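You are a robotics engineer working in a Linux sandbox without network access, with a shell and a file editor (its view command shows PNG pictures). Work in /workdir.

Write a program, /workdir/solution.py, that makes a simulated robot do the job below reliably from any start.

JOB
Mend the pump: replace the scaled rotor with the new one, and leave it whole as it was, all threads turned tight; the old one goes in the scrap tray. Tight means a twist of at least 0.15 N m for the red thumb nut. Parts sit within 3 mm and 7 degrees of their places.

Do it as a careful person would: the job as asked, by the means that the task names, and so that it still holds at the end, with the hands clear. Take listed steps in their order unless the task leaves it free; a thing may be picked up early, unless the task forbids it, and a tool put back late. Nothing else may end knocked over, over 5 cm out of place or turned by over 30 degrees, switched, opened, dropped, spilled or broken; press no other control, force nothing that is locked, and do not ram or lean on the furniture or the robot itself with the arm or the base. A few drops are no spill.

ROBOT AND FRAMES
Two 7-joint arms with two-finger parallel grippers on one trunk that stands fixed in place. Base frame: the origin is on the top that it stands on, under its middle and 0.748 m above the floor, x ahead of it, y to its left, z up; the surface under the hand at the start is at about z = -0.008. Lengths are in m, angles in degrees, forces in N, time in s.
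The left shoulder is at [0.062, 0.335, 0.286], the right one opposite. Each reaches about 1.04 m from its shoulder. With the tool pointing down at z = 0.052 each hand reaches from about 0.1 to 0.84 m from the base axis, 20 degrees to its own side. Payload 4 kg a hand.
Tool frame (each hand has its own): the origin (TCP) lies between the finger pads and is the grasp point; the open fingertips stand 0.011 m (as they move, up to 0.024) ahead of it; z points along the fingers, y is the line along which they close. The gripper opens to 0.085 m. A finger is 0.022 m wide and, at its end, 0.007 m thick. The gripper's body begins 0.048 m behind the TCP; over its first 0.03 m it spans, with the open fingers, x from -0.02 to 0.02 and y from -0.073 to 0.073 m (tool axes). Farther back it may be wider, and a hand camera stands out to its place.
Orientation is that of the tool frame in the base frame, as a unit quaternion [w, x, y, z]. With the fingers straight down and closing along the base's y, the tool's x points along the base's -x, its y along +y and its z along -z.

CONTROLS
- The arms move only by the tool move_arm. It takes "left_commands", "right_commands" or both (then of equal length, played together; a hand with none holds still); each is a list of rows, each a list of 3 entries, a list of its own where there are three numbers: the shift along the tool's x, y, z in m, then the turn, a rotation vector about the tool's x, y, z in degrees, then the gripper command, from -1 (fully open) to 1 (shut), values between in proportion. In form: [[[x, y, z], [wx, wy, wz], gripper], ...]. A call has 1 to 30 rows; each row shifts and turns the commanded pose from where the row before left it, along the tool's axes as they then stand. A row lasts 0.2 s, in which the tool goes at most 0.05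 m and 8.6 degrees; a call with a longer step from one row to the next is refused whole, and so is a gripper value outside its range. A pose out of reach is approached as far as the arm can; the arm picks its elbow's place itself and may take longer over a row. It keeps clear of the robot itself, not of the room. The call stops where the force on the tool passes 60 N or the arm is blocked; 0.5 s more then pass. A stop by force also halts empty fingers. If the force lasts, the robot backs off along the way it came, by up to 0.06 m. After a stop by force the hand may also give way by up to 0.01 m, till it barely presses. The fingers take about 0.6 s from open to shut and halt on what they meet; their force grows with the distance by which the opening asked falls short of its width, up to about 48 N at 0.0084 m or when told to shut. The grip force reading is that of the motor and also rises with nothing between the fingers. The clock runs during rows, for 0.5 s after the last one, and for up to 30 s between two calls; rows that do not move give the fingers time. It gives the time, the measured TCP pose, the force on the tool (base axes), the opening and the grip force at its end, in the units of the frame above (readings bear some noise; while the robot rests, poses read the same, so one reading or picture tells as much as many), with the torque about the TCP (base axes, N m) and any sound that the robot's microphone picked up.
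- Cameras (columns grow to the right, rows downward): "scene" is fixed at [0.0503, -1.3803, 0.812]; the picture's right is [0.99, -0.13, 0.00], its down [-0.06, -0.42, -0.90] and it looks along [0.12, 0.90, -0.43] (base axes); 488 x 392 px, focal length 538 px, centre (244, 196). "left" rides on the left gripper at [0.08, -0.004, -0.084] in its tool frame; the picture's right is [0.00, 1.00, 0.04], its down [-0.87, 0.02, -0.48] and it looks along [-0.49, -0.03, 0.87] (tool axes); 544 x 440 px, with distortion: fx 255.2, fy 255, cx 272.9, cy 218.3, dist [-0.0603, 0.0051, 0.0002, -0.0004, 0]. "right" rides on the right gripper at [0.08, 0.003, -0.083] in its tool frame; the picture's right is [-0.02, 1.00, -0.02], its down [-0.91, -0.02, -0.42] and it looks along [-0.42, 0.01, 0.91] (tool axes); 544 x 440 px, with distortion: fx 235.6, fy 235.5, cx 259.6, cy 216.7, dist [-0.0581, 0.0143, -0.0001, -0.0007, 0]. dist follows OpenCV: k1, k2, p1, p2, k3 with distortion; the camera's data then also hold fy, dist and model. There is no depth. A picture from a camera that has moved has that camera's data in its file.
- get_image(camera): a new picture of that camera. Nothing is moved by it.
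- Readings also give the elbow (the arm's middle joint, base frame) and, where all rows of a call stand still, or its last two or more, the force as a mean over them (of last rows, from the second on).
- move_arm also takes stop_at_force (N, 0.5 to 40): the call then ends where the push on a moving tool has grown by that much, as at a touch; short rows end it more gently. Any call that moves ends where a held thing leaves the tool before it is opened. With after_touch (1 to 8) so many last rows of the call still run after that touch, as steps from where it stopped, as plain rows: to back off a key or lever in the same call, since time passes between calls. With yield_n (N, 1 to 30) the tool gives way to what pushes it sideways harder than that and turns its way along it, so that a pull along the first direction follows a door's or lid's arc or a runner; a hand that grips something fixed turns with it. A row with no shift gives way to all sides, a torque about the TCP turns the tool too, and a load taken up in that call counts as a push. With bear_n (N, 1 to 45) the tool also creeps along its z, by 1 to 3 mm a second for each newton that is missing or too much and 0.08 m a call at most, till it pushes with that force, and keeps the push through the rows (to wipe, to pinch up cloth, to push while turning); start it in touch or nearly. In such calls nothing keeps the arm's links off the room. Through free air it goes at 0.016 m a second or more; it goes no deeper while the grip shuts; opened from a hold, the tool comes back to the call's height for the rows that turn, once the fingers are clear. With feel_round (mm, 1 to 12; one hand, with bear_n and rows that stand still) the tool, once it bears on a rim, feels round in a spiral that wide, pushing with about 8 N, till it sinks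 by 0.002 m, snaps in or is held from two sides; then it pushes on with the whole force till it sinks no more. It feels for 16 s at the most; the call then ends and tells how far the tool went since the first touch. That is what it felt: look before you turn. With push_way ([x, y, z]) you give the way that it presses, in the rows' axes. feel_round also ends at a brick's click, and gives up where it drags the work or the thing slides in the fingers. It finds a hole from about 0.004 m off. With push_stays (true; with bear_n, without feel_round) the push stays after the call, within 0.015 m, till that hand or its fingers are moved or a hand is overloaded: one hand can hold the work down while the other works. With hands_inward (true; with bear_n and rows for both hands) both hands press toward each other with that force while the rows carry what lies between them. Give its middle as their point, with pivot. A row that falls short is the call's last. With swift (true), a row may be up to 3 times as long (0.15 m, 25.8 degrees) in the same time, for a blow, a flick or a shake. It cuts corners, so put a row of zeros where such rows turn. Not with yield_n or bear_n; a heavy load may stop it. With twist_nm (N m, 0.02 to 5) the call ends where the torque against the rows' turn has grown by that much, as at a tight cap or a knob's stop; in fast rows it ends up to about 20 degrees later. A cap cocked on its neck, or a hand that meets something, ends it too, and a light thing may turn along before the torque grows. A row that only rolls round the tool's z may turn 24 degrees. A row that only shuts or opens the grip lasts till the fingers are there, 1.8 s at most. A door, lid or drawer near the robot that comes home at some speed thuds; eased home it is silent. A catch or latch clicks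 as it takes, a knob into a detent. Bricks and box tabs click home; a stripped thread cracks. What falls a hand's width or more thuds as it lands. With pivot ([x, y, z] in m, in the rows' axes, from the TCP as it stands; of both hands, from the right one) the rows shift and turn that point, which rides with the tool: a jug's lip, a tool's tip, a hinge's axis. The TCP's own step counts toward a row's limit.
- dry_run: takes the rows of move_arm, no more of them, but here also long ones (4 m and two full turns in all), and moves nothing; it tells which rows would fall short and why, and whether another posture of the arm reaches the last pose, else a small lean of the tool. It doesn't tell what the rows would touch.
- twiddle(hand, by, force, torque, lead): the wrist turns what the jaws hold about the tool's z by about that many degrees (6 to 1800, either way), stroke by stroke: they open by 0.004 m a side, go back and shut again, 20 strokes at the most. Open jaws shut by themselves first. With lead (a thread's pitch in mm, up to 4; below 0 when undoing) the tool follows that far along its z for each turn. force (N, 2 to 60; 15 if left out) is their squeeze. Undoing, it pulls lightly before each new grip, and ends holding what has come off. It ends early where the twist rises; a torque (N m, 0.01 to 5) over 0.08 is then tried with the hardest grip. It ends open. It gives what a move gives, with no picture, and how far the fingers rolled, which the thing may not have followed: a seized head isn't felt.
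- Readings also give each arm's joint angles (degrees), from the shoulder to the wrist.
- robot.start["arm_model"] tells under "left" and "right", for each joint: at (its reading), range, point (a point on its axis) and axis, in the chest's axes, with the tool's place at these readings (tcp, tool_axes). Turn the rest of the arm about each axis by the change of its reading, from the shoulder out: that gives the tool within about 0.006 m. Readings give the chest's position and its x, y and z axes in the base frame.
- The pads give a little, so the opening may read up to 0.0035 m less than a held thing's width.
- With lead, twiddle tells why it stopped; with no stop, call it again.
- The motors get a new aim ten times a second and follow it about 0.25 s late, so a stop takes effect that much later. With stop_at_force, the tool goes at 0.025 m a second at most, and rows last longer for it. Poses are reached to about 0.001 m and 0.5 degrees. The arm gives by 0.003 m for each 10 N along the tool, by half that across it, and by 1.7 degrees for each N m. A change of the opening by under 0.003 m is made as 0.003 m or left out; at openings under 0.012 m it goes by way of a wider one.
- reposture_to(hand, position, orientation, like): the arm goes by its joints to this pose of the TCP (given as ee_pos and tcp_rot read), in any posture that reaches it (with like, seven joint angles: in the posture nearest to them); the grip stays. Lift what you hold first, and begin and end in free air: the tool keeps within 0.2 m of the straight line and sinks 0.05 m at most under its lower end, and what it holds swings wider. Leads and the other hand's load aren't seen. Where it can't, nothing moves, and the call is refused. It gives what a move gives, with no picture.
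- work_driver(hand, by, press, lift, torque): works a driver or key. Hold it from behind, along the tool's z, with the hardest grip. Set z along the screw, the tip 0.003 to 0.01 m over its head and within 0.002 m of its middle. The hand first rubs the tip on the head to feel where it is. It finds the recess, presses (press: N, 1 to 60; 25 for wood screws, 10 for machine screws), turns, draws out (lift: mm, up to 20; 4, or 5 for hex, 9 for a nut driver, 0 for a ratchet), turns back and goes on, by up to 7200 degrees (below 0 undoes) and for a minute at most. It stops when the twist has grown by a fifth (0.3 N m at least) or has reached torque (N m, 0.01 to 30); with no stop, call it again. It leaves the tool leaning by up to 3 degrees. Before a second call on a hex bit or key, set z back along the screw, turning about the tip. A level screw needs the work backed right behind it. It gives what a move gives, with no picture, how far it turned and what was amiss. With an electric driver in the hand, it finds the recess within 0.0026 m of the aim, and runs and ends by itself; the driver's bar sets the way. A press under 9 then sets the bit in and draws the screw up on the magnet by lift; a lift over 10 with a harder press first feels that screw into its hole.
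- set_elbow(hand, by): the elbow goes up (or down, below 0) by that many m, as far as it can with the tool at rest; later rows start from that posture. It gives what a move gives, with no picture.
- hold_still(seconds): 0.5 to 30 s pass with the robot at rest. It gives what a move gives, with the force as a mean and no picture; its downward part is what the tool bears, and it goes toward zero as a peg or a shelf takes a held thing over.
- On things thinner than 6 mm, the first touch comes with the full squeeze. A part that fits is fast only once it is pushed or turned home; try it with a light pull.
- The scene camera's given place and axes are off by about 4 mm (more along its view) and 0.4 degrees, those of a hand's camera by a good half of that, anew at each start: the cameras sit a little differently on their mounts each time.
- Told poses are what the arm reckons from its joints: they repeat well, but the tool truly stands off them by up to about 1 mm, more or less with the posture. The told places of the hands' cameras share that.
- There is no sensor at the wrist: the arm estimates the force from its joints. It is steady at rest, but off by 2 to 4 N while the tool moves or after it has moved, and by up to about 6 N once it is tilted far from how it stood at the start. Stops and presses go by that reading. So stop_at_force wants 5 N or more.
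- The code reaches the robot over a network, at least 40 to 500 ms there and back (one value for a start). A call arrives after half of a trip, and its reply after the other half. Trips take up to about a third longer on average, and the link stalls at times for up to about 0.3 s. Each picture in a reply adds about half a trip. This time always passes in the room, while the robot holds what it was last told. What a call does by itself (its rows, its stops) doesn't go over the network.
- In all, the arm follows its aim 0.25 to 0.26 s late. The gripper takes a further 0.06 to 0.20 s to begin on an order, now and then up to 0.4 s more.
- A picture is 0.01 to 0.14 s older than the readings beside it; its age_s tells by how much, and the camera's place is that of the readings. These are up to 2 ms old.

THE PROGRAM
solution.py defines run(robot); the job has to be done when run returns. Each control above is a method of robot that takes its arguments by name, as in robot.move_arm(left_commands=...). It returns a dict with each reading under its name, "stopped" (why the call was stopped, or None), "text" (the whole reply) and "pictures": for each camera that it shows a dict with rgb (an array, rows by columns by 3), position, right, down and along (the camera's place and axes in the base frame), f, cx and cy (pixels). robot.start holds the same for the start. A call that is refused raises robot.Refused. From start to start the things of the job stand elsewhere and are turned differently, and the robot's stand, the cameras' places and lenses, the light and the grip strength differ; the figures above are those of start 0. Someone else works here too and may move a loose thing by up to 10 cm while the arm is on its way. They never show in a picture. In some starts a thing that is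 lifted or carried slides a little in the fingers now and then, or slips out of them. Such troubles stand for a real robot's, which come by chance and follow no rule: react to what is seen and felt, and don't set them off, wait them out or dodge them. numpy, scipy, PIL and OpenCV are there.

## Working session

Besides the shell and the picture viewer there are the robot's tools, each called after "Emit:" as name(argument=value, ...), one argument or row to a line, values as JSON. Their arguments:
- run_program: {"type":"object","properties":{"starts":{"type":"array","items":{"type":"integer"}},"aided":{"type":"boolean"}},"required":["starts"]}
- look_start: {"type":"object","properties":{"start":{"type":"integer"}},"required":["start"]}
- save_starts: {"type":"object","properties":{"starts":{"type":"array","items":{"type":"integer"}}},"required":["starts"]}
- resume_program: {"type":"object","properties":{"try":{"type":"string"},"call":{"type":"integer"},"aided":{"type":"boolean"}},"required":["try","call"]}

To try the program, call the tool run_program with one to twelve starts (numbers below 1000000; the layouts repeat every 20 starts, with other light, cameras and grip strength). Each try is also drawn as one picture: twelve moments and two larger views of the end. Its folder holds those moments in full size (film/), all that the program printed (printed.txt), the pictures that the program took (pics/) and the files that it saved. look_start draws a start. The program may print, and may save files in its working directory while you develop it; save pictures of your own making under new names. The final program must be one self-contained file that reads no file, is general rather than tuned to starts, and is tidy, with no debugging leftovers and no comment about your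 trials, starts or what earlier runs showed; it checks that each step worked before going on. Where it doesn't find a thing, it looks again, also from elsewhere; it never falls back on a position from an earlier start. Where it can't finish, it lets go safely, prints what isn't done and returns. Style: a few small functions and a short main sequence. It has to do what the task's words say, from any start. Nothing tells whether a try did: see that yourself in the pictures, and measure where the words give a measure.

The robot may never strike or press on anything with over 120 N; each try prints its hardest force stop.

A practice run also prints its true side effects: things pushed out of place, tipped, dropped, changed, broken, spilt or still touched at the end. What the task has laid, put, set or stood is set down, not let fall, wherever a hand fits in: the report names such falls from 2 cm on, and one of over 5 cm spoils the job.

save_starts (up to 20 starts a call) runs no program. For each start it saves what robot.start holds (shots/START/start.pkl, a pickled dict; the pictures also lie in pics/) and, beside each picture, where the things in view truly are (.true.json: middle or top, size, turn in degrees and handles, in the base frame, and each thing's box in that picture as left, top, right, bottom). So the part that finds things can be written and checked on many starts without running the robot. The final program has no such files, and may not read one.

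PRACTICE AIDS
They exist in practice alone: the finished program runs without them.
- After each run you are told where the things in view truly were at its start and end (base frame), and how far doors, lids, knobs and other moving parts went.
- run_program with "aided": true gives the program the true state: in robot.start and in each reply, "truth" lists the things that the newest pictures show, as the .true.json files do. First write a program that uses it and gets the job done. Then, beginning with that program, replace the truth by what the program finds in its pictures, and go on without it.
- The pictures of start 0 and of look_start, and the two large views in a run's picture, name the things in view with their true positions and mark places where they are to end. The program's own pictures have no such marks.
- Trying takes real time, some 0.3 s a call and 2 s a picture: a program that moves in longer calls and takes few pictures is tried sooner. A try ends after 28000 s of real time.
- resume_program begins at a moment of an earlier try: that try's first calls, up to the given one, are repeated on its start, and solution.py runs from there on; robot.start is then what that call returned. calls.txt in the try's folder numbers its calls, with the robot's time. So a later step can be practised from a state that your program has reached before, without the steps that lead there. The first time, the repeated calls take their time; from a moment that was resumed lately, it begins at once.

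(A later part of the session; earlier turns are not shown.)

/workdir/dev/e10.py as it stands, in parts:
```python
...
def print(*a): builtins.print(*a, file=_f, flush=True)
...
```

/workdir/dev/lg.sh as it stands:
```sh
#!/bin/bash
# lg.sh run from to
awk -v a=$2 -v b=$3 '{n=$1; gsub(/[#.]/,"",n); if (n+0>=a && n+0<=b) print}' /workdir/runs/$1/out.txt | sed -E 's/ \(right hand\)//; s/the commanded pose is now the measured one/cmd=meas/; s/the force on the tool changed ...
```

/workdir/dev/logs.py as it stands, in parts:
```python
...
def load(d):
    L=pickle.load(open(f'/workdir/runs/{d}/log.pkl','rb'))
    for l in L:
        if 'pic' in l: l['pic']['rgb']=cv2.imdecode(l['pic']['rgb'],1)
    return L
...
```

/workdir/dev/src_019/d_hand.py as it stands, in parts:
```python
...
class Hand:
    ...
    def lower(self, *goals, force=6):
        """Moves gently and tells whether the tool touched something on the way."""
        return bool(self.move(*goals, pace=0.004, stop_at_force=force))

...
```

```bash
cd /workdir && dev/lg.sh 019_start2 450 463 250 | sed -E 's/!! stops so far: 1//' | cut -c1-230; echo; dev/lg.sh 019_start4 405 418 250 | sed -E 's/q \[.*\] !!/!!/; s/!! stops so far: 1//' | cut -c1-200; grep -h twists runs/019*/out.txt | cut -c1-150
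```

```text
 .450 1006.2 1 [0.3296 0.1009 0.0859] lag [ 0.2 -1.3 0.5] f [-0.4 -2. 2.9] tz -0.08 gap 0.0204 q [ 27 55 -57 90 50 63 70]
 .451 1012.9 20 twist_nm=0.3 [0.3301 0.101 0.0856] lag [ 0.7 -1.2 1. ] f [-1.6 -3.4 2.6] tz 0.22 gap 0.02 q [ 57 41 -1 91 1 48 -111]
 .452 1014.9 6 [0.3302 0.101 0.0855] lag [ 0.8 -1.2 0.9] f [-1.8 -3.2 2.5] tz 0.13 gap 0.02 q [ 58 41 1 91 -1 48 -118]
 .453 1016.4 1 [0.3302 0.1011 0.0855] lag [ 0.8 -1.1 0.9] f [-0.8 0. -0.6] tz 0.12 gap 0.028 q [ 58 41 1 91 -1 48 -118]
 .454 1021.4 21 [0.3293 0.1033 0.0861] lag [-0.1 1.1 1.5] f [-0.8 2.4 1.4] tz -0.06 gap 0.0276 q [ 28 54 -56 90 49 62 71]
 .455 1022.5 1 [0.3299 0.101 0.0851] lag [ 0.5 -1.2 0.5] f [-0.6 -2.8 1. ] tz 0.05 gap 0.0208 q [ 28 54 -56 90 49 62 71]
 .456 1027.3 20 twist_nm=0.3 [0.33 0.1012 0.0847] lag [ 0.6 -1. 0.9] f [-0.7 -3.7 2. ] tz 0.11 gap 0.0204 q [ 57 41 -1 91 1 48 -112]
 .457 1029.2 6 [0.3299 0.1013 0.0847] lag [ 0.5 -0.9 0.9] f [-0.6 -2.9 3.3] tz -0.05 gap 0.0204 q [ 59 41 1 91 -1 48 -118]
 .458 1031.8 1 [0.3299 0.1012 0.0847] lag [ 0.5 -1. 0.9] f [-0.7 -0.1 0.6] tz -0.04 gap 0.0276 q [ 59 41 1 92 -1 48 -118]
 .459 1035.0 21 [0.3209 0.0982 0.0828] lag [0. 0. 0.] f [ 4. -0.6 -3.7] tz -0.11 gap 0.0276 q [ 45 44 -26 91 26 53 -34]  stopped in row 13: the arm was blocked (hand on something outside); cmd=meas
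 .460 1036.4 1 [0.322 0.0955 0.084 ] lag [ 1.1 -2.7 1.2] f [ 9.8 -3.5 0.2] tz -0.08 gap 0.0204 q [ 46 44 -24 91 25 52 -38] 
 .461 1037.4 20 twist_nm=0.3 [0.3234 0.0965 0.0842] lag [0. 0. 0.] f [2.1 0.1 0.7] tz 0.07 gap 0.02 q [ 46 44 -24 91 25 52 -38]  stopped in row 2: the torque grew by the amount asked; cmd=meas
 .462 1039.4 6 [0.3228 0.0973 0.084 ] lag [-0.6 0.8 -0.2] f [1.7 1.6 0.6] tz 0.2 gap 0.02 q [ 47 43 -22 91 22 52 -44] 
 .463 1040.5 1 [0.3207 0.1006 0.0837] lag [-2.7 4.1 -0.5] f [ 0.6 7.7 -3.1] tz 0.14 gap 0.0272 q [ 47 43 -22 90 22 52 -44] 

 .405 871.4 21 [0.3032 0.1445 0.0849] lag [ 0.4 0.8 -0. ] f [ 1.7 1.4 -1.1] tz -0.01 gap 0.0272 q [ 28 78 -90 84 78 91 100]
 .406 872.9 1 [0.3036 0.1442 0.0848] lag [ 0.8 0.5 -0.1] f [ 1.9 -0.1 -0.8] tz 0.04 gap 0.0204 q [ 28 78 -90 84 78 91 100]
 .407 878.5 20 twist_nm=0.3 [0.3012 0.1436 0.0841] lag [-1.6 -0.1 -0. ] f [-1.1 -1.4 -1.3] tz 0.08 gap 0.0204 q [ 32 61 -64 84 57 71 -110]
 .408 880.6 6 [0.3012 0.1438 0.0841] lag [-1.6 0.1 -0. ] f [ 0.4 -1.7 -1. ] tz -0.04 gap 0.0204 q [ 32 60 -62 85 55 69 -118]
 .409 882.3 1 [0.3005 0.1451 0.085 ] lag [-2.3 1.4 0.9] f [ 1.5 1.6 -1.2] tz -0.03 gap 0.0272 q [ 32 60 -62 84 55 69 -118]
 .410 887.4 21 [0.3035 0.1437 0.0836] lag [ 0.7 0. -0.5] f [ 2.9 0.5 -0.8] tz 0.08 gap 0.0272 q [ 28 78 -90 84 78 91 100]
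 .411 888.9 1 [0.3032 0.1438 0.0839] lag [ 0.4 0.1 -0.2] f [2.8 0.5 0. ] tz 0.11 gap 0.0204 q [ 28 78 -90 84 78 91 100]
 .412 891.0 20 twist_nm=0.3 [0.3053 0.1424 0.0838] lag [0. 0. 0.] f [ 5. -1.5 -0.6] tz 0.01 gap 0.0192 !! stopped in row 7: the torque grew by the amount asked; cmd=meas
 .413 893.3 6 [0.3055 0.1423 0.0838] lag [ 0.2 -0.1 0. ] f [ 7.7 0. -0.5] tz 1.58 gap 0.0192 q [ 29 74 -84 83 73 88 45]
 .414 894.5 1 [0.3074 0.1457 0.0835] lag [ 2.1 3.3 -0.3] f [13.2 9.4 -3.4] tz 1.51 gap 0.0252 q [ 30 74 -84 82 73 88 46]
 .415 896.5 6 [0.304 0.1433 0.0837] lag [-1.3 0.9 -0.1] f [ 2.4 -0.8 -1.3] tz -0.02 gap 0.0268 q [ 29 78 -90 84 78 92 105]
 .416 897.8 1 [0.3031 0.144 0.0836] lag [-2.2 1.6 -0.2] f [ 1. 1.7 -1.5] tz -0.03 gap 0.0204 q [ 29 78 -90 84 78 92 105]
 .417 900.7 20 twist_nm=0.3 [0.3033 0.1431 0.0834] lag [0. 0. 0.] f [-1.1 0.8 -0.4] tz -0.27 gap 0.0204 !! stopped in row 7: the torque grew by the amount asked; cmd=meas
 .418 902.8 6 [0.3033 0.1429 0.0834] lag [ 0. -0.2 0. ] f [ 1.3 1.3 -0.4] tz 0.16 gap 0.0204 q [ 28 74 -84 84 73 87 44]
#381 twists [-0.09  0.12  0.01  0.05  0.04  0.07  0.05 -0.03 -0.02 -0.05  0.43  0.12  0.6 ] 
#462 twists [ 0.14 -0.07  0.08  0.04  0.03  0.06 -0.01  0.04  0.07  0.1   0.44  0.43] 
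#422 twists [ 0.11 -0.02 -0.03 -0.02  0.    0.1   0.04  0.13  0.1  -0.1   0.48  0.19  0.48] 
#514 twists [ 0.03  0.15 -0.03 -0.05  0.    0.02  0.12 -0.16  0.05  0.   -0.11  0.41 -0.07  0.36] 
#397 twists [ 0.17  0.    0.03 -0.01  0.01 -0.13 -0.03 -0.01  0.01 -0.02  0.24  0.29] 
#501 twists [-0.08 -0.04  0.28  0.51] 
#374 twists [ 0.    0.03 -0.02 -0.02 -0.01  0.    0.    0.27  0.05  0.3 ] 
#460 twists [-0.06  0.48  0.46] 
#373 twists [-0.05  0.03 -0.01 -0.09  0.06 -0.07  0.    0.3   0.31] 
#449 twists [ 0.03  0.04 -0.01  0.07  0.07  0.   -0.01  0.06 -0.03  0.49  0.36] 
#376 twists [-0.06  0.08  0.04 -0.01 -0.04  0.01  0.   -0.03  0.03  0.    0.43  0.07  0.48] 
#467 twists [-0.05  0.01  0.01  0.   -0.04  0.    0.01  0.01  0.1   0.01 -0.03  0.15  0.4   0.55] 
#374 twists [-0.01 -0.03 -0.01 -0.01  0.01  0.04 -0.02 -0.01  0.07  0.11  0.03  0.14  0.11  0.29  0.44] 
#453 twists [ 0.03 -0.05 -0.02  0.    0.01  0.06  0.03 -0.06  0.02  0.25  0.28] 
#410 twists [ 0.12 -0.03  0.02  0.   -0.02 -0.04 -0.01 -0.03 -0.02  0.18  0.54  0.2   0.36] 
#492 twists [ 0.01  0.02  0.05  0.04  0.03  0.03  0.02  0.04  0.01  0.36 -0.23  0.44] 
```

```bash
cd /workdir && f() { dev/lg.sh $1 $2 $3 400 | sed -E 's/!! stops so far: 1//; s/stop_at_force/saf/; s/ tz [-0-9.]+//' | cut -c1-${4:-170}; }; f 019_start0 478 512 | grep -v ' \..*gap 0.0[5-9]' ; echo; f 019_start9 305 316 330; echo; grep -E '^#.*(plan|put) thumb' runs/019_start9/out.txt | head -5
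```

```text
#478 hold filter ring 0.52 [-0.3 -0.4 0.6] 0.1 ERR [-0.7 -0.7 -0.4] yaw 2 tilt 0
 .479 1006.1 5 saf=6 [0.2211 0.1409 0.1067] lag [ 0.1 -0. 0.1] f [-3.6 -0.1 -0.3] gap 0.0403 q [ 58 40 -20 92 16 51 32]
 .480 1007.8 11 saf=6 [0.2227 0.1418 0.0905] lag [0. 0. 0.] f [-4.8 0.6 2.8] gap 0.0403 q [ 59 41 -19 93 17 49 32] !! stopped in row 6: the held thing left the tool; cmd=
#480 TROUBLE the load slipped out of the fingers 
 .481 1009.5 5 [0.2223 0.1419 0.142 ] lag [-0.4 0.1 0.2] f [-1.6 -0.1 -0.2] gap 0.0403 q [ 58 37 -21 90 15 56 34]
#482 hold filter ring 0.47 [ 0.5 0.1 -8.9] 1.9 ERR [-1.1 -0.5 0.2] yaw -3 tilt 4
#482 plan filter ring [(1.2, 2, 40, 0)] 
 .483 1012.5 8 [0.0885 0.1544 0.1096] lag [0. 0.2 0.1] f [-1.5 1. 1.7] gap 0.0403 q [ 65 40 -33 96 25 50 55]
 .484 1014.7 7 [0.0881 0.1541 0.0273] lag [ 0.2 -0.2 0.4] f [-2.4 0.9 0. ] gap 0.0403 q [ 68 48 -28 99 30 39 50]
#485 hold filter ring 0.59 [ 0.1 -0. -0.3] 1.7 ERR [-0.4 -0.1 -0.3] yaw -3 tilt 2
 .486 1017.0 6 saf=6 [0.0883 0.1539 0.0155] lag [ 0. -0.2 1.3] f [-1.9 0.9 4. ] gap 0.0403 q [ 67 49 -28 100 31 36 51]
 .487 1018.4 7 saf=6 [0.088 0.1536 0.0157] lag [0. 0. 0.] f [-3.1 -0.2 2.6] gap 0.0403 q [ 67 48 -28 101 31 35 50] !! stopped in row 3: FORCE; the commanded pose now lies
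#487 put filter ring True [-0.5 -0.3 7.1] 
#487 TROUBLE the filter ring did not come to rest in its place 
 .488 1020.9 9 [0.0884 0.1535 0.1418] lag [ 0.4 -0.1 -0. ] f [-0.3 1.6 0.7] gap 0.0401 q [ 62 37 -36 95 23 52 56]
#489 hold filter ring 0.09 [ 0.1 0.2 -0.1] 0.2 ERR [ 0.7 -2.3 133.3] yaw -6 tilt 0
#492 sees filter ring -0.08 [-0.5 1.7 0. ] ERR [134.4 -12.8 133.2] yaw -6 tilt 0
#493 sees filter ring 0.02 [1.4 0.1 0. ] ERR [136.2 -15.7 65.9] yaw -6 tilt 0
#494 sees filter ring -0.03 [ 0.5 -1.1 0. ] ERR [135.2 -16.9 83. ] yaw -6 tilt 0
#498 locate filter ring [(0.66, array([ 0.086, 0.156, -0.008]), 0), (0.66, array([ 0.086, 0.156, -0.008]), 0)] 
#500 sees cover 0.51 [ 0.3 -0.2 0. ] ERR [-0.9 0. -0.6] yaw -0 tilt 0
#500 plan filter ring [(2.1, 0, 43, 0)] 
#503 sees filter ring 0.76 [0.6 0.1 0. ] ERR [-0.4 0.2 0.3] yaw -2 tilt 0
#505 sees filter ring 0.74 [ 0. -0.1 0. ] ERR [-0.3 0.1 0.3] yaw -1 tilt 0
 .507 1050.5 1 [0.0863 0.1564 0.0173] lag [0.1 0.7 0.1] f [-0.7 2.8 2.3] gap 0.0408 q [ 87 46 1 98 -1 36 -53]
#508 hold filter ring 0.48 [-0.1 -1.1 0. ] 0.0 ERR [-1. -0.1 0.3] yaw -3 tilt 0
 .509 1052.5 5 [0.0865 0.1567 0.0291] lag [ 0.3 0.9 -0.1] f [-2.2 2.3 -1.6] gap 0.0408 q [ 87 44 1 98 -1 38 -53]
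 .510 1054.7 7 [0.0865 0.1566 0.1175] lag [0.2 0.3 0.3] f [-2. -1.2 -0.4] gap 0.0408 q [ 87 36 1 94 -1 50 -54]
 .511 1058.3 14 [0.2224 0.1399 0.1176] lag [-0.1 -0.5 -0. ] f [-1.4 1.2 1.5] gap 0.0408 q [ 58 39 -21 91 16 53 33]
#512 hold filter ring 0.66 [ 0. -0. 0.7] 0.3 ERR [-1.2 -0.3 -0. ] yaw -3 tilt 0

 .305 580.8 1 [0.2444 0.191 0.0904] lag [ 0. 0. -0.1] f [-0.4 0.1 0.4] gap 0.0376 q [ 98 54 54 83 134 -66 -121]
 .306 582.7 6 [0.2439 0.1911 0.1408] lag [-0.5 0.1 0.3] f [-0.6 1.2 -2. ] gap 0.0376 q [ 99 50 56 80 137 -72 -124]
#307 sees cover 0.72 [-0.4 0.1 0. ] ERR [ 0.1 0.3 -0.1] yaw 0 tilt 0
#307 plan thumb nut [(1.9, 0, 23, 0)] 
 .308 585.2 15 [0.1335 0.1835 0.1345] lag [145.1 9.5 8.4] f [0. 0.3 2.1] gap 0.0407 q [ 111 45 51 88 142 -65 -175] !! right hand out of reach, approached as far as the arm can: row 6 (row 6: the arm would meet the robot's body; short by 0.007 m and 3.0 degrees)
#308 TROUBLE a pose was out of reach 
 .309 586.5 3 [0.1335 0.1838 0.1453] lag [145. 9.7 8. ] f [0. 0.1 0.3] gap 0.0407 q [ 111 44 52 87 143 -66 -176]
 .310 587.7 1 [0.1336 0.1838 0.1452] lag [145.1 9.7 7.9] f [0. 0.1 0.3] gap 0.0851 q [ 111 44 52 87 143 -66 -176]
 .311 588.9 9 [0.0756 0.1863 0.15 ] lag [ 227. -177.7 -8.9] f [1.2 0.6 0.9] gap 0.0851 q [ 114 41 44 87 149 -64 -174] !! right hand out of reach, approached as far as the arm can: row 2 (row 2: the arm would meet the other arm; short by 0.01 m and 2.0 degrees)
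#311 TROUBLE a pose was out of reach 
 .312 589.7 1 [0.0758 0.1863 0.15 ] lag [ 227.2 -177.7 -8.9] f [1.3 0.6 0.9] gap 0.0851 q [ 114 41 44 87 149 -64 -174]
 .313 590.6 8 [0.0759 0.1863 0.1499] lag [ 399. -224.2 -25.9] f [1.3 0.5 1. ] gap 0.0851 q [ 114 41 44 87 149 -64 -174] !! right hand out of reach, approached as far as the arm can: row 1 (row 1: the arm would meet the other arm; short by 0.03 m and 6.0 degrees)
#313 TROUBLE a pose was out of reach 
 .314 591.4 1 [0.0759 0.1863 0.15 ] lag [ 399. -224.2 -25.8] f [1.3 0.6 0.9] gap 0.0851 q [ 114 41 44 87 149 -64 -174]
 .315 592.3 8 [0.0759 0.1863 0.15 ] lag [ 562.6 -153.8 -42.8] f [1.3 0.5 0.9] gap 0.0851 q [ 114 41 44 87 149 -64 -174] !! right hand out of reach, approached as far as the arm can: row 1 (row 1: the arm would meet the other arm; short by 0.03 m and 6.0 degrees)
#315 TROUBLE a pose was out of reach 
 .316 593.1 1 [0.0759 0.1863 0.15 ] lag [ 562.6 -153.8 -42.8] f [1.3 0.5 0.9] gap 0.0851 q [ 114 41 44 87 149 -64 -174]

#58 plan thumb nut [(2.3, 0, 23, 0)] 
#115 put thumb nut True [ 0.6  0.4 -2.2] 
#118 plan thumb nut [(3.0, 0, 23, 0)] 
#193 put thumb nut True [-0.3 -0.1  0.5] 
#307 plan thumb nut [(1.9, 0, 23, 0)] 
```

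```bash
cd /workdir && f() { dev/lg.sh $1 $2 $3 400 | sed -E 's/!! stops so far: 1//; s/stop_at_force/saf/; s/ tz [-0-9.]+//; s/lag \[[^]]*\] //; s/array//g' | cut -c1-${4:-170}; }; f 019_start4 226 246 260; echo; f 019_start8 256 300 | grep '^#'
```

```text
#226 sees scrap tray 0.42 [-0.1 0. 0. ] 
#226 plan new rotor [] 
#226 plan new rotor [(6.6, 25, 33, 0), (7.1, 25, 33, 0), (8.6, 35, 33, 0)] 
 .227 489.4 16 [0.153 0.2528 0.1237] f [ 0.8 0.3 -2. ] gap 0.0516 q [ 76 38 7 94 -39 37 -104]
 .228 491.0 3 [0.1506 0.2521 0.1096] f [ 2.4 1. -1. ] gap 0.0516 q [ 75 39 5 96 -41 34 -102]
#229 sees new rotor 0.34 [ 0.9 -1.5 0. ] ERR [-0.5 -0.7 0.8] yaw 0 tilt 0
 .230 493.4 5 [0.1515 0.2513 0.0628] f [ 2.8 1.3 -1.5] gap 0.0516 q [ 73 44 1 97 -44 28 -96]
#231 sees new rotor 0.27 [ 0. -0.2 0. ] ERR [-0.4 -0.9 0.8] yaw 0 tilt 0
 .232 497.0 10 saf=8 [0.1519 0.2514 0.0349] f [ 2.1 0.5 -0.9] gap 0.0516 q [ 72 47 0 97 -46 24 -94]
 .233 498.9 1 [0.1519 0.2515 0.0353] f [ 2. 0.5 -0.7] gap 0.0316 q [ 72 47 0 97 -46 24 -94]
#234 hold new rotor 0.18 [ 0.2 0.3 -0.1] 0.0 ERR [-0.6 -1.2 0.8] yaw 1 tilt 0
 .235 501.4 5 [0.1518 0.251 0.0466] f [ 3.5 1.2 -3. ] gap 0.0316 q [ 72 46 1 97 -45 26 -95]
 .236 503.8 7 [0.1523 0.2508 0.1369] f [ 2.4 1.2 -0.8] gap 0.0316 q [ 77 37 8 94 -38 38 -105]
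 .237 511.4 30 [0.1025 0.1345 0.1365] f [ 1.8 0. -1.1] gap 0.0316 q [ 48 74 -85 72 50 99 -72] !! right hand out of reach, approached as far as the arm can: row 16 (row 16: the arm would meet the other arm; short by 0.003 m and 7.0 degrees)
#237 TROUBLE a pose was out of reach 
 .238 513.0 3 [0.103 0.1345 0.1445] f [ 1.6 -0.4 0.4] gap 0.0316 q [ 48 73 -86 72 50 100 -72]
#239 hold new rotor 0.2 [-0.2 0. 0. ] 0.5 ERR [1.3 1.3 0. ] yaw 1 tilt 0
#239 plan new rotor [(9.5, 25, 32, 0)] 
 .240 518.5 19 [ 0.4267 -0.1222 0.1362] f [ 1.5 1.3 -0.9] gap 0.0324 q [ -32 60 -81 107 45 56 -132]
 .241 520.8 7 [ 0.4271 -0.1204 0.0527] f [ 1.8 1.6 -0.5] gap 0.0324 q [ -29 67 -72 110 54 47 -135]
#242 hold new rotor 0.18 [-0.9 -0.4 -1. ] 1.6 
 .243 523.5 6 saf=6 [ 0.4276 -0.1212 0.0395] f [ 2.4 1. -0.8] gap 0.0324 q [ -27 68 -70 110 55 46 -135]
 .244 525.1 6 saf=6 [ 0.4278 -0.121 0.0344] f [2.5 0.6 0.1] gap 0.0324 q [ -27 68 -70 109 55 47 -136] !! stopped in row 4: FORCE; the commanded pose now lies on the row's line, as far along as the tool got
#244 put new rotor True [-0.1 0.2 0.8] 
 .245 526.7 1 [ 0.4283 -0.1213 0.0344] f [ 1.6 0.6 -1.2] gap 0.0488 q [ -27 68 -70 109 55 47 -136]
 .246 528.8 6 [ 0.4284 -0.1217 0.0845] f [ 1.3 0.8 -0.7] gap 0.0488 q [ -29 64 -75 108 49 52 -134]

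#257 hold scaled rotor -0.05 [-0. -0.1 9.4] 0.2 ERR [-35. -3.4 84.9] yaw -1 tilt 75
#260 sees scaled rotor -0.0 [ 0.7 -2.2 0. ] ERR [ 25.7 -124.5 27. ] yaw -1 tilt 75
#261 sees scaled rotor 0.0 [ 0.7 -1.6 0. ] ERR [ 25.7 -124.6 27. ] yaw -1 tilt 75
#262 sees scaled rotor 0.01 [2. 2.7 0. ] ERR [ 27. -120.3 66.8] yaw -0 tilt 75
#266 locate scaled rotor [] 
#266 locate scaled rotor [(0.24, ([ 0.229, 0.233, -0. ]), 75), (0.23, ([ 0.229, 0.232, -0. ]), 75)] 
#268 sees scrap tray 0.77 [ 0.2 -0.4 0. ] ERR [0.5 0.4 0.1] yaw -0 tilt 0
#268 plan scaled rotor [(6.5, 90, 50, 75), (6.6, 90, 34, 75), (7.8, 55, 34, 75), (9.5, 45, 34, 75)] 
#271 sees scaled rotor 0.24 [-0.8 0.9 0. ] ERR [1.1 0.8 1. ] yaw 29 tilt 75
#273 sees scaled rotor 0.35 [-0.6 0.4 0. ] ERR [0.5 0.9 1. ] yaw 28 tilt 75
#276 hold scaled rotor 0.25 [ 0.2 -0.3 -0.1] 75.0 ERR [-0.8 1.3 1. ] yaw 30 tilt 75
#279 TROUBLE the load slipped out of the fingers 
#281 hold scaled rotor 0.05 [0.2 0.6 1.4] 75.3 
#284 sees scaled rotor -0.01 [-0.1 -0.3 0. ] ERR [ -0.6 -198.8 1. ] yaw -11 tilt 75
#286 sees scaled rotor -0.01 [ 0.6 -1.7 0. ] 
#287 sees scaled rotor 0.0 [1.7 2.4 0. ] 
#291 locate scaled rotor [(0.0, ([ 0.582, 0.201, -0.009]), 0)] 
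#291 locate scaled rotor [(0.16, ([ 0.23 , 0.434, -0.001]), 75), (0.16, ([ 0.23 , 0.434, -0.001]), 75)] 
#293 locate scaled rotor [(0.0, ([ 0.581, 0.201, -0.009]), 0)] 
#293 locate scaled rotor [(0.22, ([ 0.23 , 0.434, -0. ]), 75), (0.21, ([ 0.23 , 0.434, -0. ]), 75)] 
#295 sees scrap tray 0.77 [-0.1 -0.1 0. ] ERR [0.4 0.3 0.1] yaw -0 tilt 0
#295 plan scaled rotor [] 
#295 plan scaled rotor [] 
#295 TROUBLE the arm cannot reach with the scaled rotor 
#298 sees scaled rotor 0.3 [0.3 0.7 0. ] ERR [ 2.3 -1. 1. ] yaw -20 tilt 75
#300 sees scrap tray 0.77 [-0. 0. 0.] ERR [0.4 0.3 0.1] yaw -0 tilt 0
#300 plan scaled rotor [] 
#300 plan scaled rotor [] 
#300 TROUBLE the arm cannot reach with the scaled rotor 
```

```bash
cd /workdir && for d in runs/019_start[0-7]; do echo "== $d"; grep -v '^    \.' $d/out.txt | awk '/twists/{n++} n>=1' | grep -E 'sees cover|hold filter|(put|FELT) filter' | sed -E 's/ +/ /g; s/ yaw.*//; s/filter //' | awk '/hold/{h=$0; next} {if (h) printf "%s | ", h; h=""; printf "%s | ", $0} END {print ""}' | sed -E 's/#[0-9]+ //g' | cut -c1-420; grep -A1 'put cover' $d/out.txt >/dev/null; grep -v '^    \.' $d/out.txt | grep 'sees cover' | sed -E 's/.*ERR//; s/ yaw.*//; s/ +/ /g' | tr -d '\n'; echo; done
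```

```text
== runs/019_start0
sees cover 0.55 [-1.4 1.6 0. ] ERR [-1.2 0.2 -0.6] | hold ring 0.59 [ 0.1 -0. -0.3] 1.7 ERR [-0.4 -0.1 -0.3] | put ring True [-0.5 -0.3 7.1]  | hold ring 0.09 [ 0.1 0.2 -0.1] 0.2 ERR [ 0.7 -2.3 133.3] | sees cover 0.51 [ 0.3 -0.2 0. ] ERR [-0.9 0. -0.6] | hold ring 0.66 [ 0. -0. 0.7] 0.3 ERR [-1.2 -0.3 -0. ] | put ring True [ 0.2 -0.1 -1.6]  | 
 [-1.1 -0.1 -0.6] [-1.3 -0.1 -0.6] [-0.9 -0.3 0.1] [-0.6 -0.5 0.1] [-0.8 -0.5 0.1] [-0.8 -0.4 -0.6] [-1.2 0.2 -0.6] [-0.9 0. -0.6]
== runs/019_start1
sees cover 0.54 [-0.2 -0.6 0. ] ERR [ 0.2 0.8 -0. ] | hold ring 0.43 [-0.3 -0.4 1. ] 0.1 ERR [-0.2 -0.1 0.2] | put ring True [-0.2 0.7 -1.4]  | 
 [-0.2 -0. -0. ] [-0.1 0.2 -0. ] [0.2 0.8 0.7] [0.3 0.6 0.7] [0.1 0.6 0.7] [-0.6 0.4 -0. ] [ 0.2 0.8 -0. ]
== runs/019_start2
sees cover 0.54 [ 0.7 -0.3 0. ] ERR [ 0.1 0.3 -1. ] | hold ring 0.36 [-0.2 0.1 -0.1] 0.2 ERR [-0.9 -0.1 -0.2] | put ring True [ 0.1 -0.5 1. ]  | sees cover 0.54 [-0.4 -0.3 -0. ] ERR [-0.3 0.1 -1. ] | sees cover 0.55 [ 0.1 0.3 -0. ] ERR [-0.2 0.3 -1. ] | hold ring 0.36 [-0.4 0. 0.8] 0.3 ERR [ 0. 0.8 -1.2] | put ring True [ 0.5 0.4 13.5]  | FELT ring True [-0.5 -0.6 -4.3]  | 
 [-0.4 0.1 -1. ] [-0.6 0.1 -1. ] [-0.4 0.7 -0.1] [-0.5 0.4 -0.1] [-0.7 0.5 -0.1] [-0.6 0.6 -1. ] [ 0.1 0.3 -1. ] [-0.3 0.1 -1. ] [-0.2 0.3 -1. ]
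== runs/019_start3
sees cover 0.48 [ 0.8 0. -0. ] ERR [ 0.1 0.7 -0.4] | sees cover 0.5 [-0.1 -0.2 -0. ] ERR [-0. 0.5 -0.4] | hold ring 0.64 [-0. -0.1 -0.5] 0.3 ERR [-0.2 -0.1 0.1] | put ring True [-0.1 -0.1 -2.7]  | 
 [-0.9 -0.3 -0.4] [-1.1 -0.5 -0.4] [-0.5 0. 0.2] [-0.6 -0.1 0.2] [-0.5 -0.2 0.2] [-0.7 0.6 -0.4] [ 0.1 0.7 -0.4] [-0. 0.5 -0.4]
== runs/019_start4
sees cover 0.6 [ 0.1 -1.4 0. ] ERR [-0.1 1.2 -0.1] | hold ring 0.42 [-0.4 -0. 0.7] 0.5 ERR [-0.4 0.8 -0.6] | put ring True [-0.6 0. -1.7]  | 
 [-0.3 1.2 -0.1] [-0.1 1.3 -0.1]#203 sees cover 0.7 [-0.3 -0.2 0. ] #271 sees cover 0.76 [-0.1 -0.2 0. ] #273 sees cover 0.75 [ 0.1 -0.1 0. ]  [-0.2 0.6 -0.1] [-0.1 1.2 -0.1]
== runs/019_start5
sees cover 0.55 [-1.9 0.5 -0. ] ERR [-0.6 -1. -0.7] | hold ring 0.62 [-0.4 0.3 0.4] 0.2 ERR [ 0.3 -0.7 -0.5] | put ring True [ 0.2 0.3 -3.5]  | 
 [-0.3 -0.6 -0.7] [-0. -0.6 -0.7] [-0.6 -0. 0.1] [-0.7 -0.4 0.1] [-0.5 -0.1 0.1] [ 0.3 -0.5 -0.7] [-0.6 -1. -0.7]
== runs/019_start6
sees cover 0.57 [-0.1 0.6 -0. ] ERR [-0.4 -0. 0.5] | hold ring 0.6 [-0.3 -0.4 0.4] 0.1 ERR [-0.9 -0.3 -0. ] | put ring True [ 0.4 0.9 -2.7]  | 
 [-1. 0.1 0.5] [-0.8 -0.3 0.5] [ 0. 0.7 -0.2] [ 0. 0.5 -0.2] [-0. 0.7 -0.2] [-0.3 0.4 0.5] [-0.4 -0. 0.5]
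== runs/019_start7
sees cover 0.6 [-1.2 1. 0. ] ERR [-0.1 -0.8 0.2] | hold ring 0.65 [-0. -0. -0.4] 0.7 ERR [ 0.5 -0.3 0.6] | put ring True [ 0.1 -0.1 -0.4]  | 
 [-0.1 -0.2 -0.8] [-0.1 -0.1 -0.8] [ 0. -1. -0.8] [ 0.1 -0.7 -0.8] [ 0.2 -1.1 -0.8] [ 0.1 0.2 -0.8] [-0.1 -0.8 0.2]
```

```bash
cd /workdir && f() { dev/lg.sh $1 $2 $3 400 | sed -E 's/!! stops so far: 1//; s/stop_at_force/saf/; s/ tz [-0-9.]+//; s/lag \[[^]]*\] //; s/array//g' | cut -c1-${4:-170}; }; f 019_start3 292 318 | grep -E '^#|heard' | head -12; echo; f 019_start4 296 320 | grep -E '^#|heard' | head -12; echo; f 019_start9 240 300 | grep -E '^#.*(plan|put|loc|TR|hold)'; f 019_start9 250 275 | grep '^ \.' | sed -E 's/f \[[^]]*\] //'; grep -h -o 'heard.*' runs/019*/out.txt | sort | uniq -c
```

```text
 .292 600.4 11 [ 0.4818 -0.0308 0.1222] f [-2.2 -2.9 0.7] gap 0.0096 q [ 34 39 -2 86 2 55 -22] !! heard: thud stopped in row 8: the held thing left the tool; cmd=meas
#292 TROUBLE the load slipped out of the fingers 
#294 hold thumb nut -0.05 [-0.1 -0.1 9.3] 0.2 ERR [ 36.7 19. 114.7] yaw 2 tilt 0
#297 sees thumb nut -0.0 [0.3 0.2 0. ] ERR [-102.5 65.2 0.4] yaw -5 tilt 0
#299 sees thumb nut 0.0 [-0.3 -0.2 1.3] ERR [69.5 45. 66.3] yaw -5 tilt 0
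#300 sees thumb nut -0.14 [-1.3 -1.4 0. ] ERR [68.6 43.8 78.8] yaw -5 tilt 0
#304 locate thumb nut [(0.5, ([ 0.444, -0.05 , -0.007]), 0), (0.5, ([ 0.444, -0.05 , -0.007]), 0)] 
#304 plan thumb nut [(1.3, 0, 22, 0)] 
#307 sees thumb nut 0.62 [0.6 0.5 0. ] ERR [-0.3 -0. 0.3] yaw 4 tilt 0
#309 sees thumb nut 0.65 [ 0. -0.2 0. ] ERR [-0.3 -0.2 0.3] yaw 4 tilt 0
#312 hold thumb nut 0.32 [ 0.2 -0.1 -0. ] 0.0 ERR [-0.2 -0. 0.3] yaw 4 tilt 0
#316 hold thumb nut 0.33 [0.1 0. 0.1] 0.4 ERR [-0.2 0.4 1. ] yaw 4 tilt 0

#296 TROUBLE the load slipped out of the fingers 
#298 hold thumb nut -0.06 [ 0.1 -0. 1.1] 0.0 ERR [ -0.6 -11.8 122.3] yaw 3 tilt 0
#301 sees thumb nut -0.17 [-0.3 -0.2 0. ] ERR [ -0.8 -11.6 0.1] yaw 3 tilt 0
#303 sees thumb nut 0.03 [-0.3 0. 0.2] ERR [ 17.2 114.7 60.2] yaw -7 tilt 0
#304 sees thumb nut -0.01 [-0.3 0.4 0. ] ERR [ 17.1 115.1 72.9] yaw -7 tilt 0
#308 locate thumb nut [(0.52, ([ 0.11 , 0.153, -0.006]), 0), (0.52, ([ 0.11 , 0.153, -0.006]), 0)] 
#308 plan thumb nut [(1.6, 0, 20, 0)] 
#311 sees thumb nut 0.63 [ 0.6 -0.5 0. ] ERR [-0. 1.2 0.1] yaw -1 tilt 0
#313 sees thumb nut 0.57 [ 0.4 -0.2 0. ] ERR [0.4 1. 0.1] yaw -1 tilt 0
#316 hold thumb nut 0.21 [-0.2 -0.1 -0. ] 0.0 ERR [0.1 1. 0.1] yaw -2 tilt 0
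#320 hold thumb nut 0.36 [ 0. -0. 0.1] 0.2 ERR [-0.2 1. -0.6] yaw -2 tilt 0

#242 TROUBLE the new rotor is not where it was 
#253 locate new rotor [(-0.01, ([ 0.379, -0.026, -0.004]), 0), (-0.04, ([ 0.476, 0.161, -0.004]), 0)] 
#253 locate new rotor [(0.36, ([ 0.351, -0.006, 0.005]), 75), (0.35, ([ 0.351, -0.006, 0.005]), 75)] 
#253 plan new rotor [(9.2, 65, 37, 0), (9.3, 75, 37, 0), (9.3, 55, 37, 0), (9.5, 45, 37, 0)] 
#261 hold new rotor 0.29 [-0.6 -0.4 0.1] 75.0 ERR [1.5 0.3 0.4] yaw -28 tilt 75
#267 hold new rotor 0.18 [ 1.6 0.1 -0.3] 0.4 ERR [ 0.1 -0. 2.4] yaw -7 tilt 1
#269 put new rotor True [0.2 0.5 2.1] 
#272 plan new rotor [(3.7, 0, 12, 0)] 
#280 hold new rotor 0.37 [-0.6 -0.4 -0. ] 0.0 ERR [-0.3 -0. -0.4] yaw 0 tilt 1
#285 hold new rotor 0.4 [ 0.2 -0.2 0.4] 0.0 ERR [-0.7 0. -0.9] yaw 0 tilt 1
#287 put new rotor True [ 0.4 0.1 -1. ] 
#290 plan cover [(3.3, 0, 22, 0)] 
#298 hold cover 0.51 [-0.1 -0.7 0. ] 0.0 ERR [-0.5 -0.1 0.3] yaw 0 tilt 0
 .250 474.9 19 [0.3288 0.0742 0.2764] gap 0.0851 q [ 71 26 24 80 -10 76 -100]
 .252 479.2 17 [0.3295 0.0736 0.2754] gap 0.0851 q [55 26 -2 79 1 75 0]
 .254 501.9 16 [ 0.374 -0.0264 0.1258] gap 0.0551 q [ 49 31 18 103 -25 52 -60]
 .255 503.1 3 [ 0.3742 -0.0277 0.106 ] gap 0.0551 q [ 49 33 17 104 -26 49 -59]
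 .257 505.0 5 [ 0.3748 -0.0266 0.0595] gap 0.0551 q [ 47 38 15 107 -29 42 -56]
 .259 508.0 11 saf=8 [ 0.3752 -0.0274 0.0315] gap 0.0551 q [ 46 41 13 108 -31 38 -54]
 .260 509.2 1 [ 0.3758 -0.0271 0.0348] gap 0.0365 q [ 46 41 13 108 -30 38 -54]
 .262 511.1 5 [ 0.3755 -0.0278 0.0428] gap 0.0365 q [ 46 40 14 107 -30 40 -54]
 .263 513.2 7 [ 0.3754 -0.028 0.1385] gap 0.0365 q [ 49 30 18 103 -23 53 -62]
 .264 519.8 30 [0.3667 0.068 0.1374] gap 0.0365 q [ 58 32 25 138 45 -47 -26]
 .265 522.5 10 [0.3646 0.0946 0.1375] gap 0.0365 q [ 38 48 21 123 75 -77 -17]
 .266 524.5 7 [0.3662 0.0945 0.0526] gap 0.0365 q [ 37 61 18 120 70 -80 -7]
 .268 526.6 6 saf=6 [0.3651 0.0929 0.0385] gap 0.0365 q [ 37 64 18 120 68 -82 -5]
 .269 528.0 6 saf=6 [0.3654 0.0941 0.0348] gap 0.0365 q [ 37 64 18 120 68 -81 -4] !! stopped in row 4: FORCE; the commanded pose now lies on the row's l
 .270 529.0 1 [0.3655 0.0942 0.0348] gap 0.0532 q [ 37 64 18 120 68 -81 -4]
 .271 530.8 6 [0.3655 0.0941 0.0847] gap 0.0532 q [ 37 56 19 122 71 -79 -9]
 .273 532.8 5 [0.3652 0.0937 0.1256] gap 0.03 q [ 37 50 20 124 74 -77 -14]
 .274 535.8 12 [0.3652 0.1142 0.1399] gap 0.03 q [ 84 49 55 82 140 -70 -102]
     10 heard: pop
      7 heard: snap
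      1 heard: snap stops so far: 1
      1 heard: thud stopped in row 8 (right hand): the held thing left the tool; the commanded pose is now the measured one
      1 heard: thud stops so far: 1
```

View /workdir/runs/019_start8/film.png

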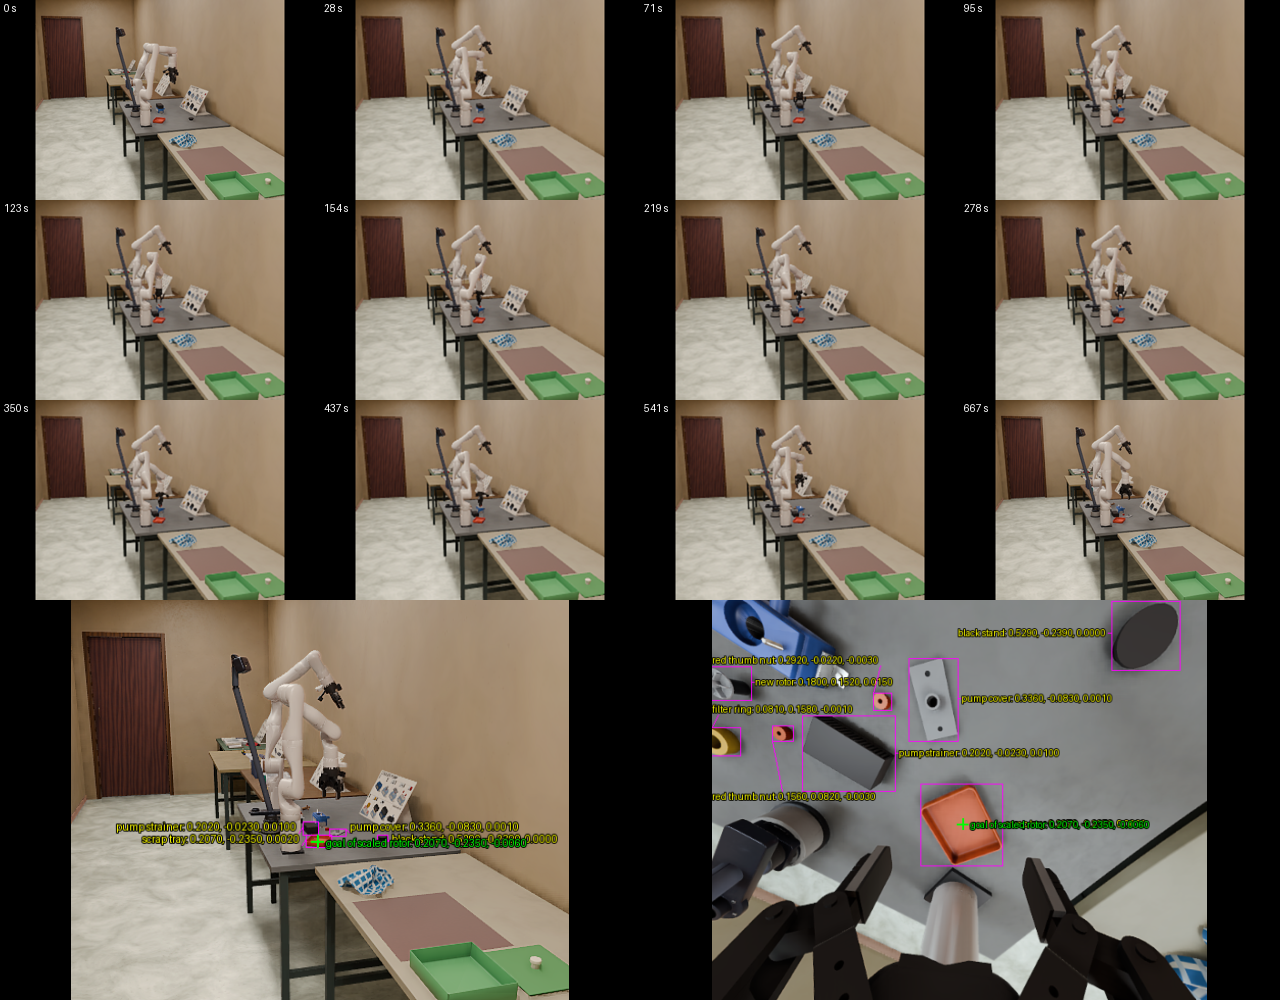

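```bash
cd /workdir && python - <<'EOF'
import re,glob,numpy as np
for f in sorted(glob.glob('/workdir/runs/01[359]*/out.txt')):
    for l in open(f):
        m=re.match(r'#(\d+) hold (\D+) (\S+) \[(.*?)\] (\S+) ERR \[(.*?)\] yaw (\S+) tilt (\S+)',l)
        if m:
            d=np.array(m[4].split(),float); e=np.array(m[6].split(),float)
            if (abs(d).max()>1.6 or abs(e).max()>1.8 or 2<abs(float(m[8]))<60) and float(m[3])>.08: print(f.split('/')[-2],re.sub(' +',' ',l.strip()))
EOF
python - <<'EOF'
import pickle
s=pickle.load(open('/workdir/shots/3/start.pkl','rb')); print(s['arm_model']['right']['range'])
for i in range(0,20,3):
    s=pickle.load(open('/workdir/shots/%d/start.pkl'%i,'rb')); print(s['right_ee_pos'],s['right_joint angles'],s['left_ee_pos'],s['left_joint angles'])
EOF
```

```text
013_start0 #132 hold thumb nut 0.41 [-0. -0.4 -4.8] 0.1 ERR [-2.1 -0.9 -2.1] yaw -3 tilt 1
013_start0 #289 hold thumb nut 0.45 [-0.3 -1.4 -0. ] 0.0 ERR [-1.9 -3.3 -4.4] yaw 7 tilt 0
013_start0 #293 hold thumb nut 0.38 [ 0.1 -0.1 0.3] 0.4 ERR [-1.1 -3.8 -4.3] yaw 6 tilt 0
013_start17 #126 hold thumb nut 0.12 [ 0. -0.4 2. ] 0.0 ERR [-0.1 0.4 -7.6] yaw 7 tilt 0
013_start17 #197 hold thumb nut 0.46 [-0.1 -0. -3.9] 0.4 ERR [-0.9 -0.1 -1.7] yaw -7 tilt 0
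013_start17 #405 hold thumb nut 0.49 [-0.1 0.4 -0. ] 0.0 ERR [-3.8 0.2 -4.7] yaw 6 tilt 0
013_start17 #409 hold thumb nut 0.45 [ 0.1 -0.2 -0.1] 0.5 ERR [-3.1 -0.8 -4.7] yaw 7 tilt 0
[[-175.0, 175.0], [-126.0, 126.0], [-175.0, 175.0], [2.0, 145.0], [-175.0, 175.0], [-117.0, 117.0], [-175.0, 175.0]]
[0.376, 0.015, 0.3479] [49.4, 21.3, 3.3, 72.3, -1.2, 86.3, 133.7] [0.5009, 0.44, 0.281] [22.6, 28.1, 57.6, 86.3, -23.7, 78.7, -143.2]
[0.4373, -0.1417, 0.3492] [3.5, 17.8, -32.2, 80.3, 9.4, 84.6, 144.8] [0.4772, 0.2596, 0.3044] [-20.0, 21.4, -42.4, 86.5, 14.6, 77.7, 156.4]
[0.3763, -0.001, 0.2648] [45.7, 22.1, -0.4, 86.7, 0.1, 71.1, 133.9] [0.4486, 0.4788, 0.2734] [6.2, 18.3, 36.9, 94.1, -11.4, 71.4, -147.0]
[0.3766, -0.0034, 0.3098] [45.3, 20.3, -0.7, 80.9, 0.2, 78.7, 134.1] [0.4325, 0.4545, 0.3262] [26.9, 16.4, 60.8, 91.4, -14.6, 80.7, -144.7]
[0.4936, -0.2273, 0.2911] [-18.1, 26.9, -48.7, 84.1, 20.3, 78.1, 148.3] [0.4335, 0.1537, 0.2994] [2.9, 17.8, -30.1, 89.3, 9.1, 75.4, 145.8]
[0.4509, -0.0883, 0.3007] [10.9, 24.5, -31.9, 80.4, 12.9, 78.7, 137.1] [0.4626, 0.285, 0.3482] [-37.6, 24.9, -67.4, 82.8, 22.9, 87.3, 151.1]
[0.4089, -0.2098, 0.3558] [-15.3, 11.3, -42.0, 88.0, 7.6, 83.7, 152.8] [0.4394, 0.1357, 0.3484] [3.0, 18.9, -34.6, 79.4, 10.7, 84.8, 143.0]Traceback (most recent call last):
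  File "<stdin>", line 6, in <module>
ValueError: could not convert string to float: '0.16]'
```

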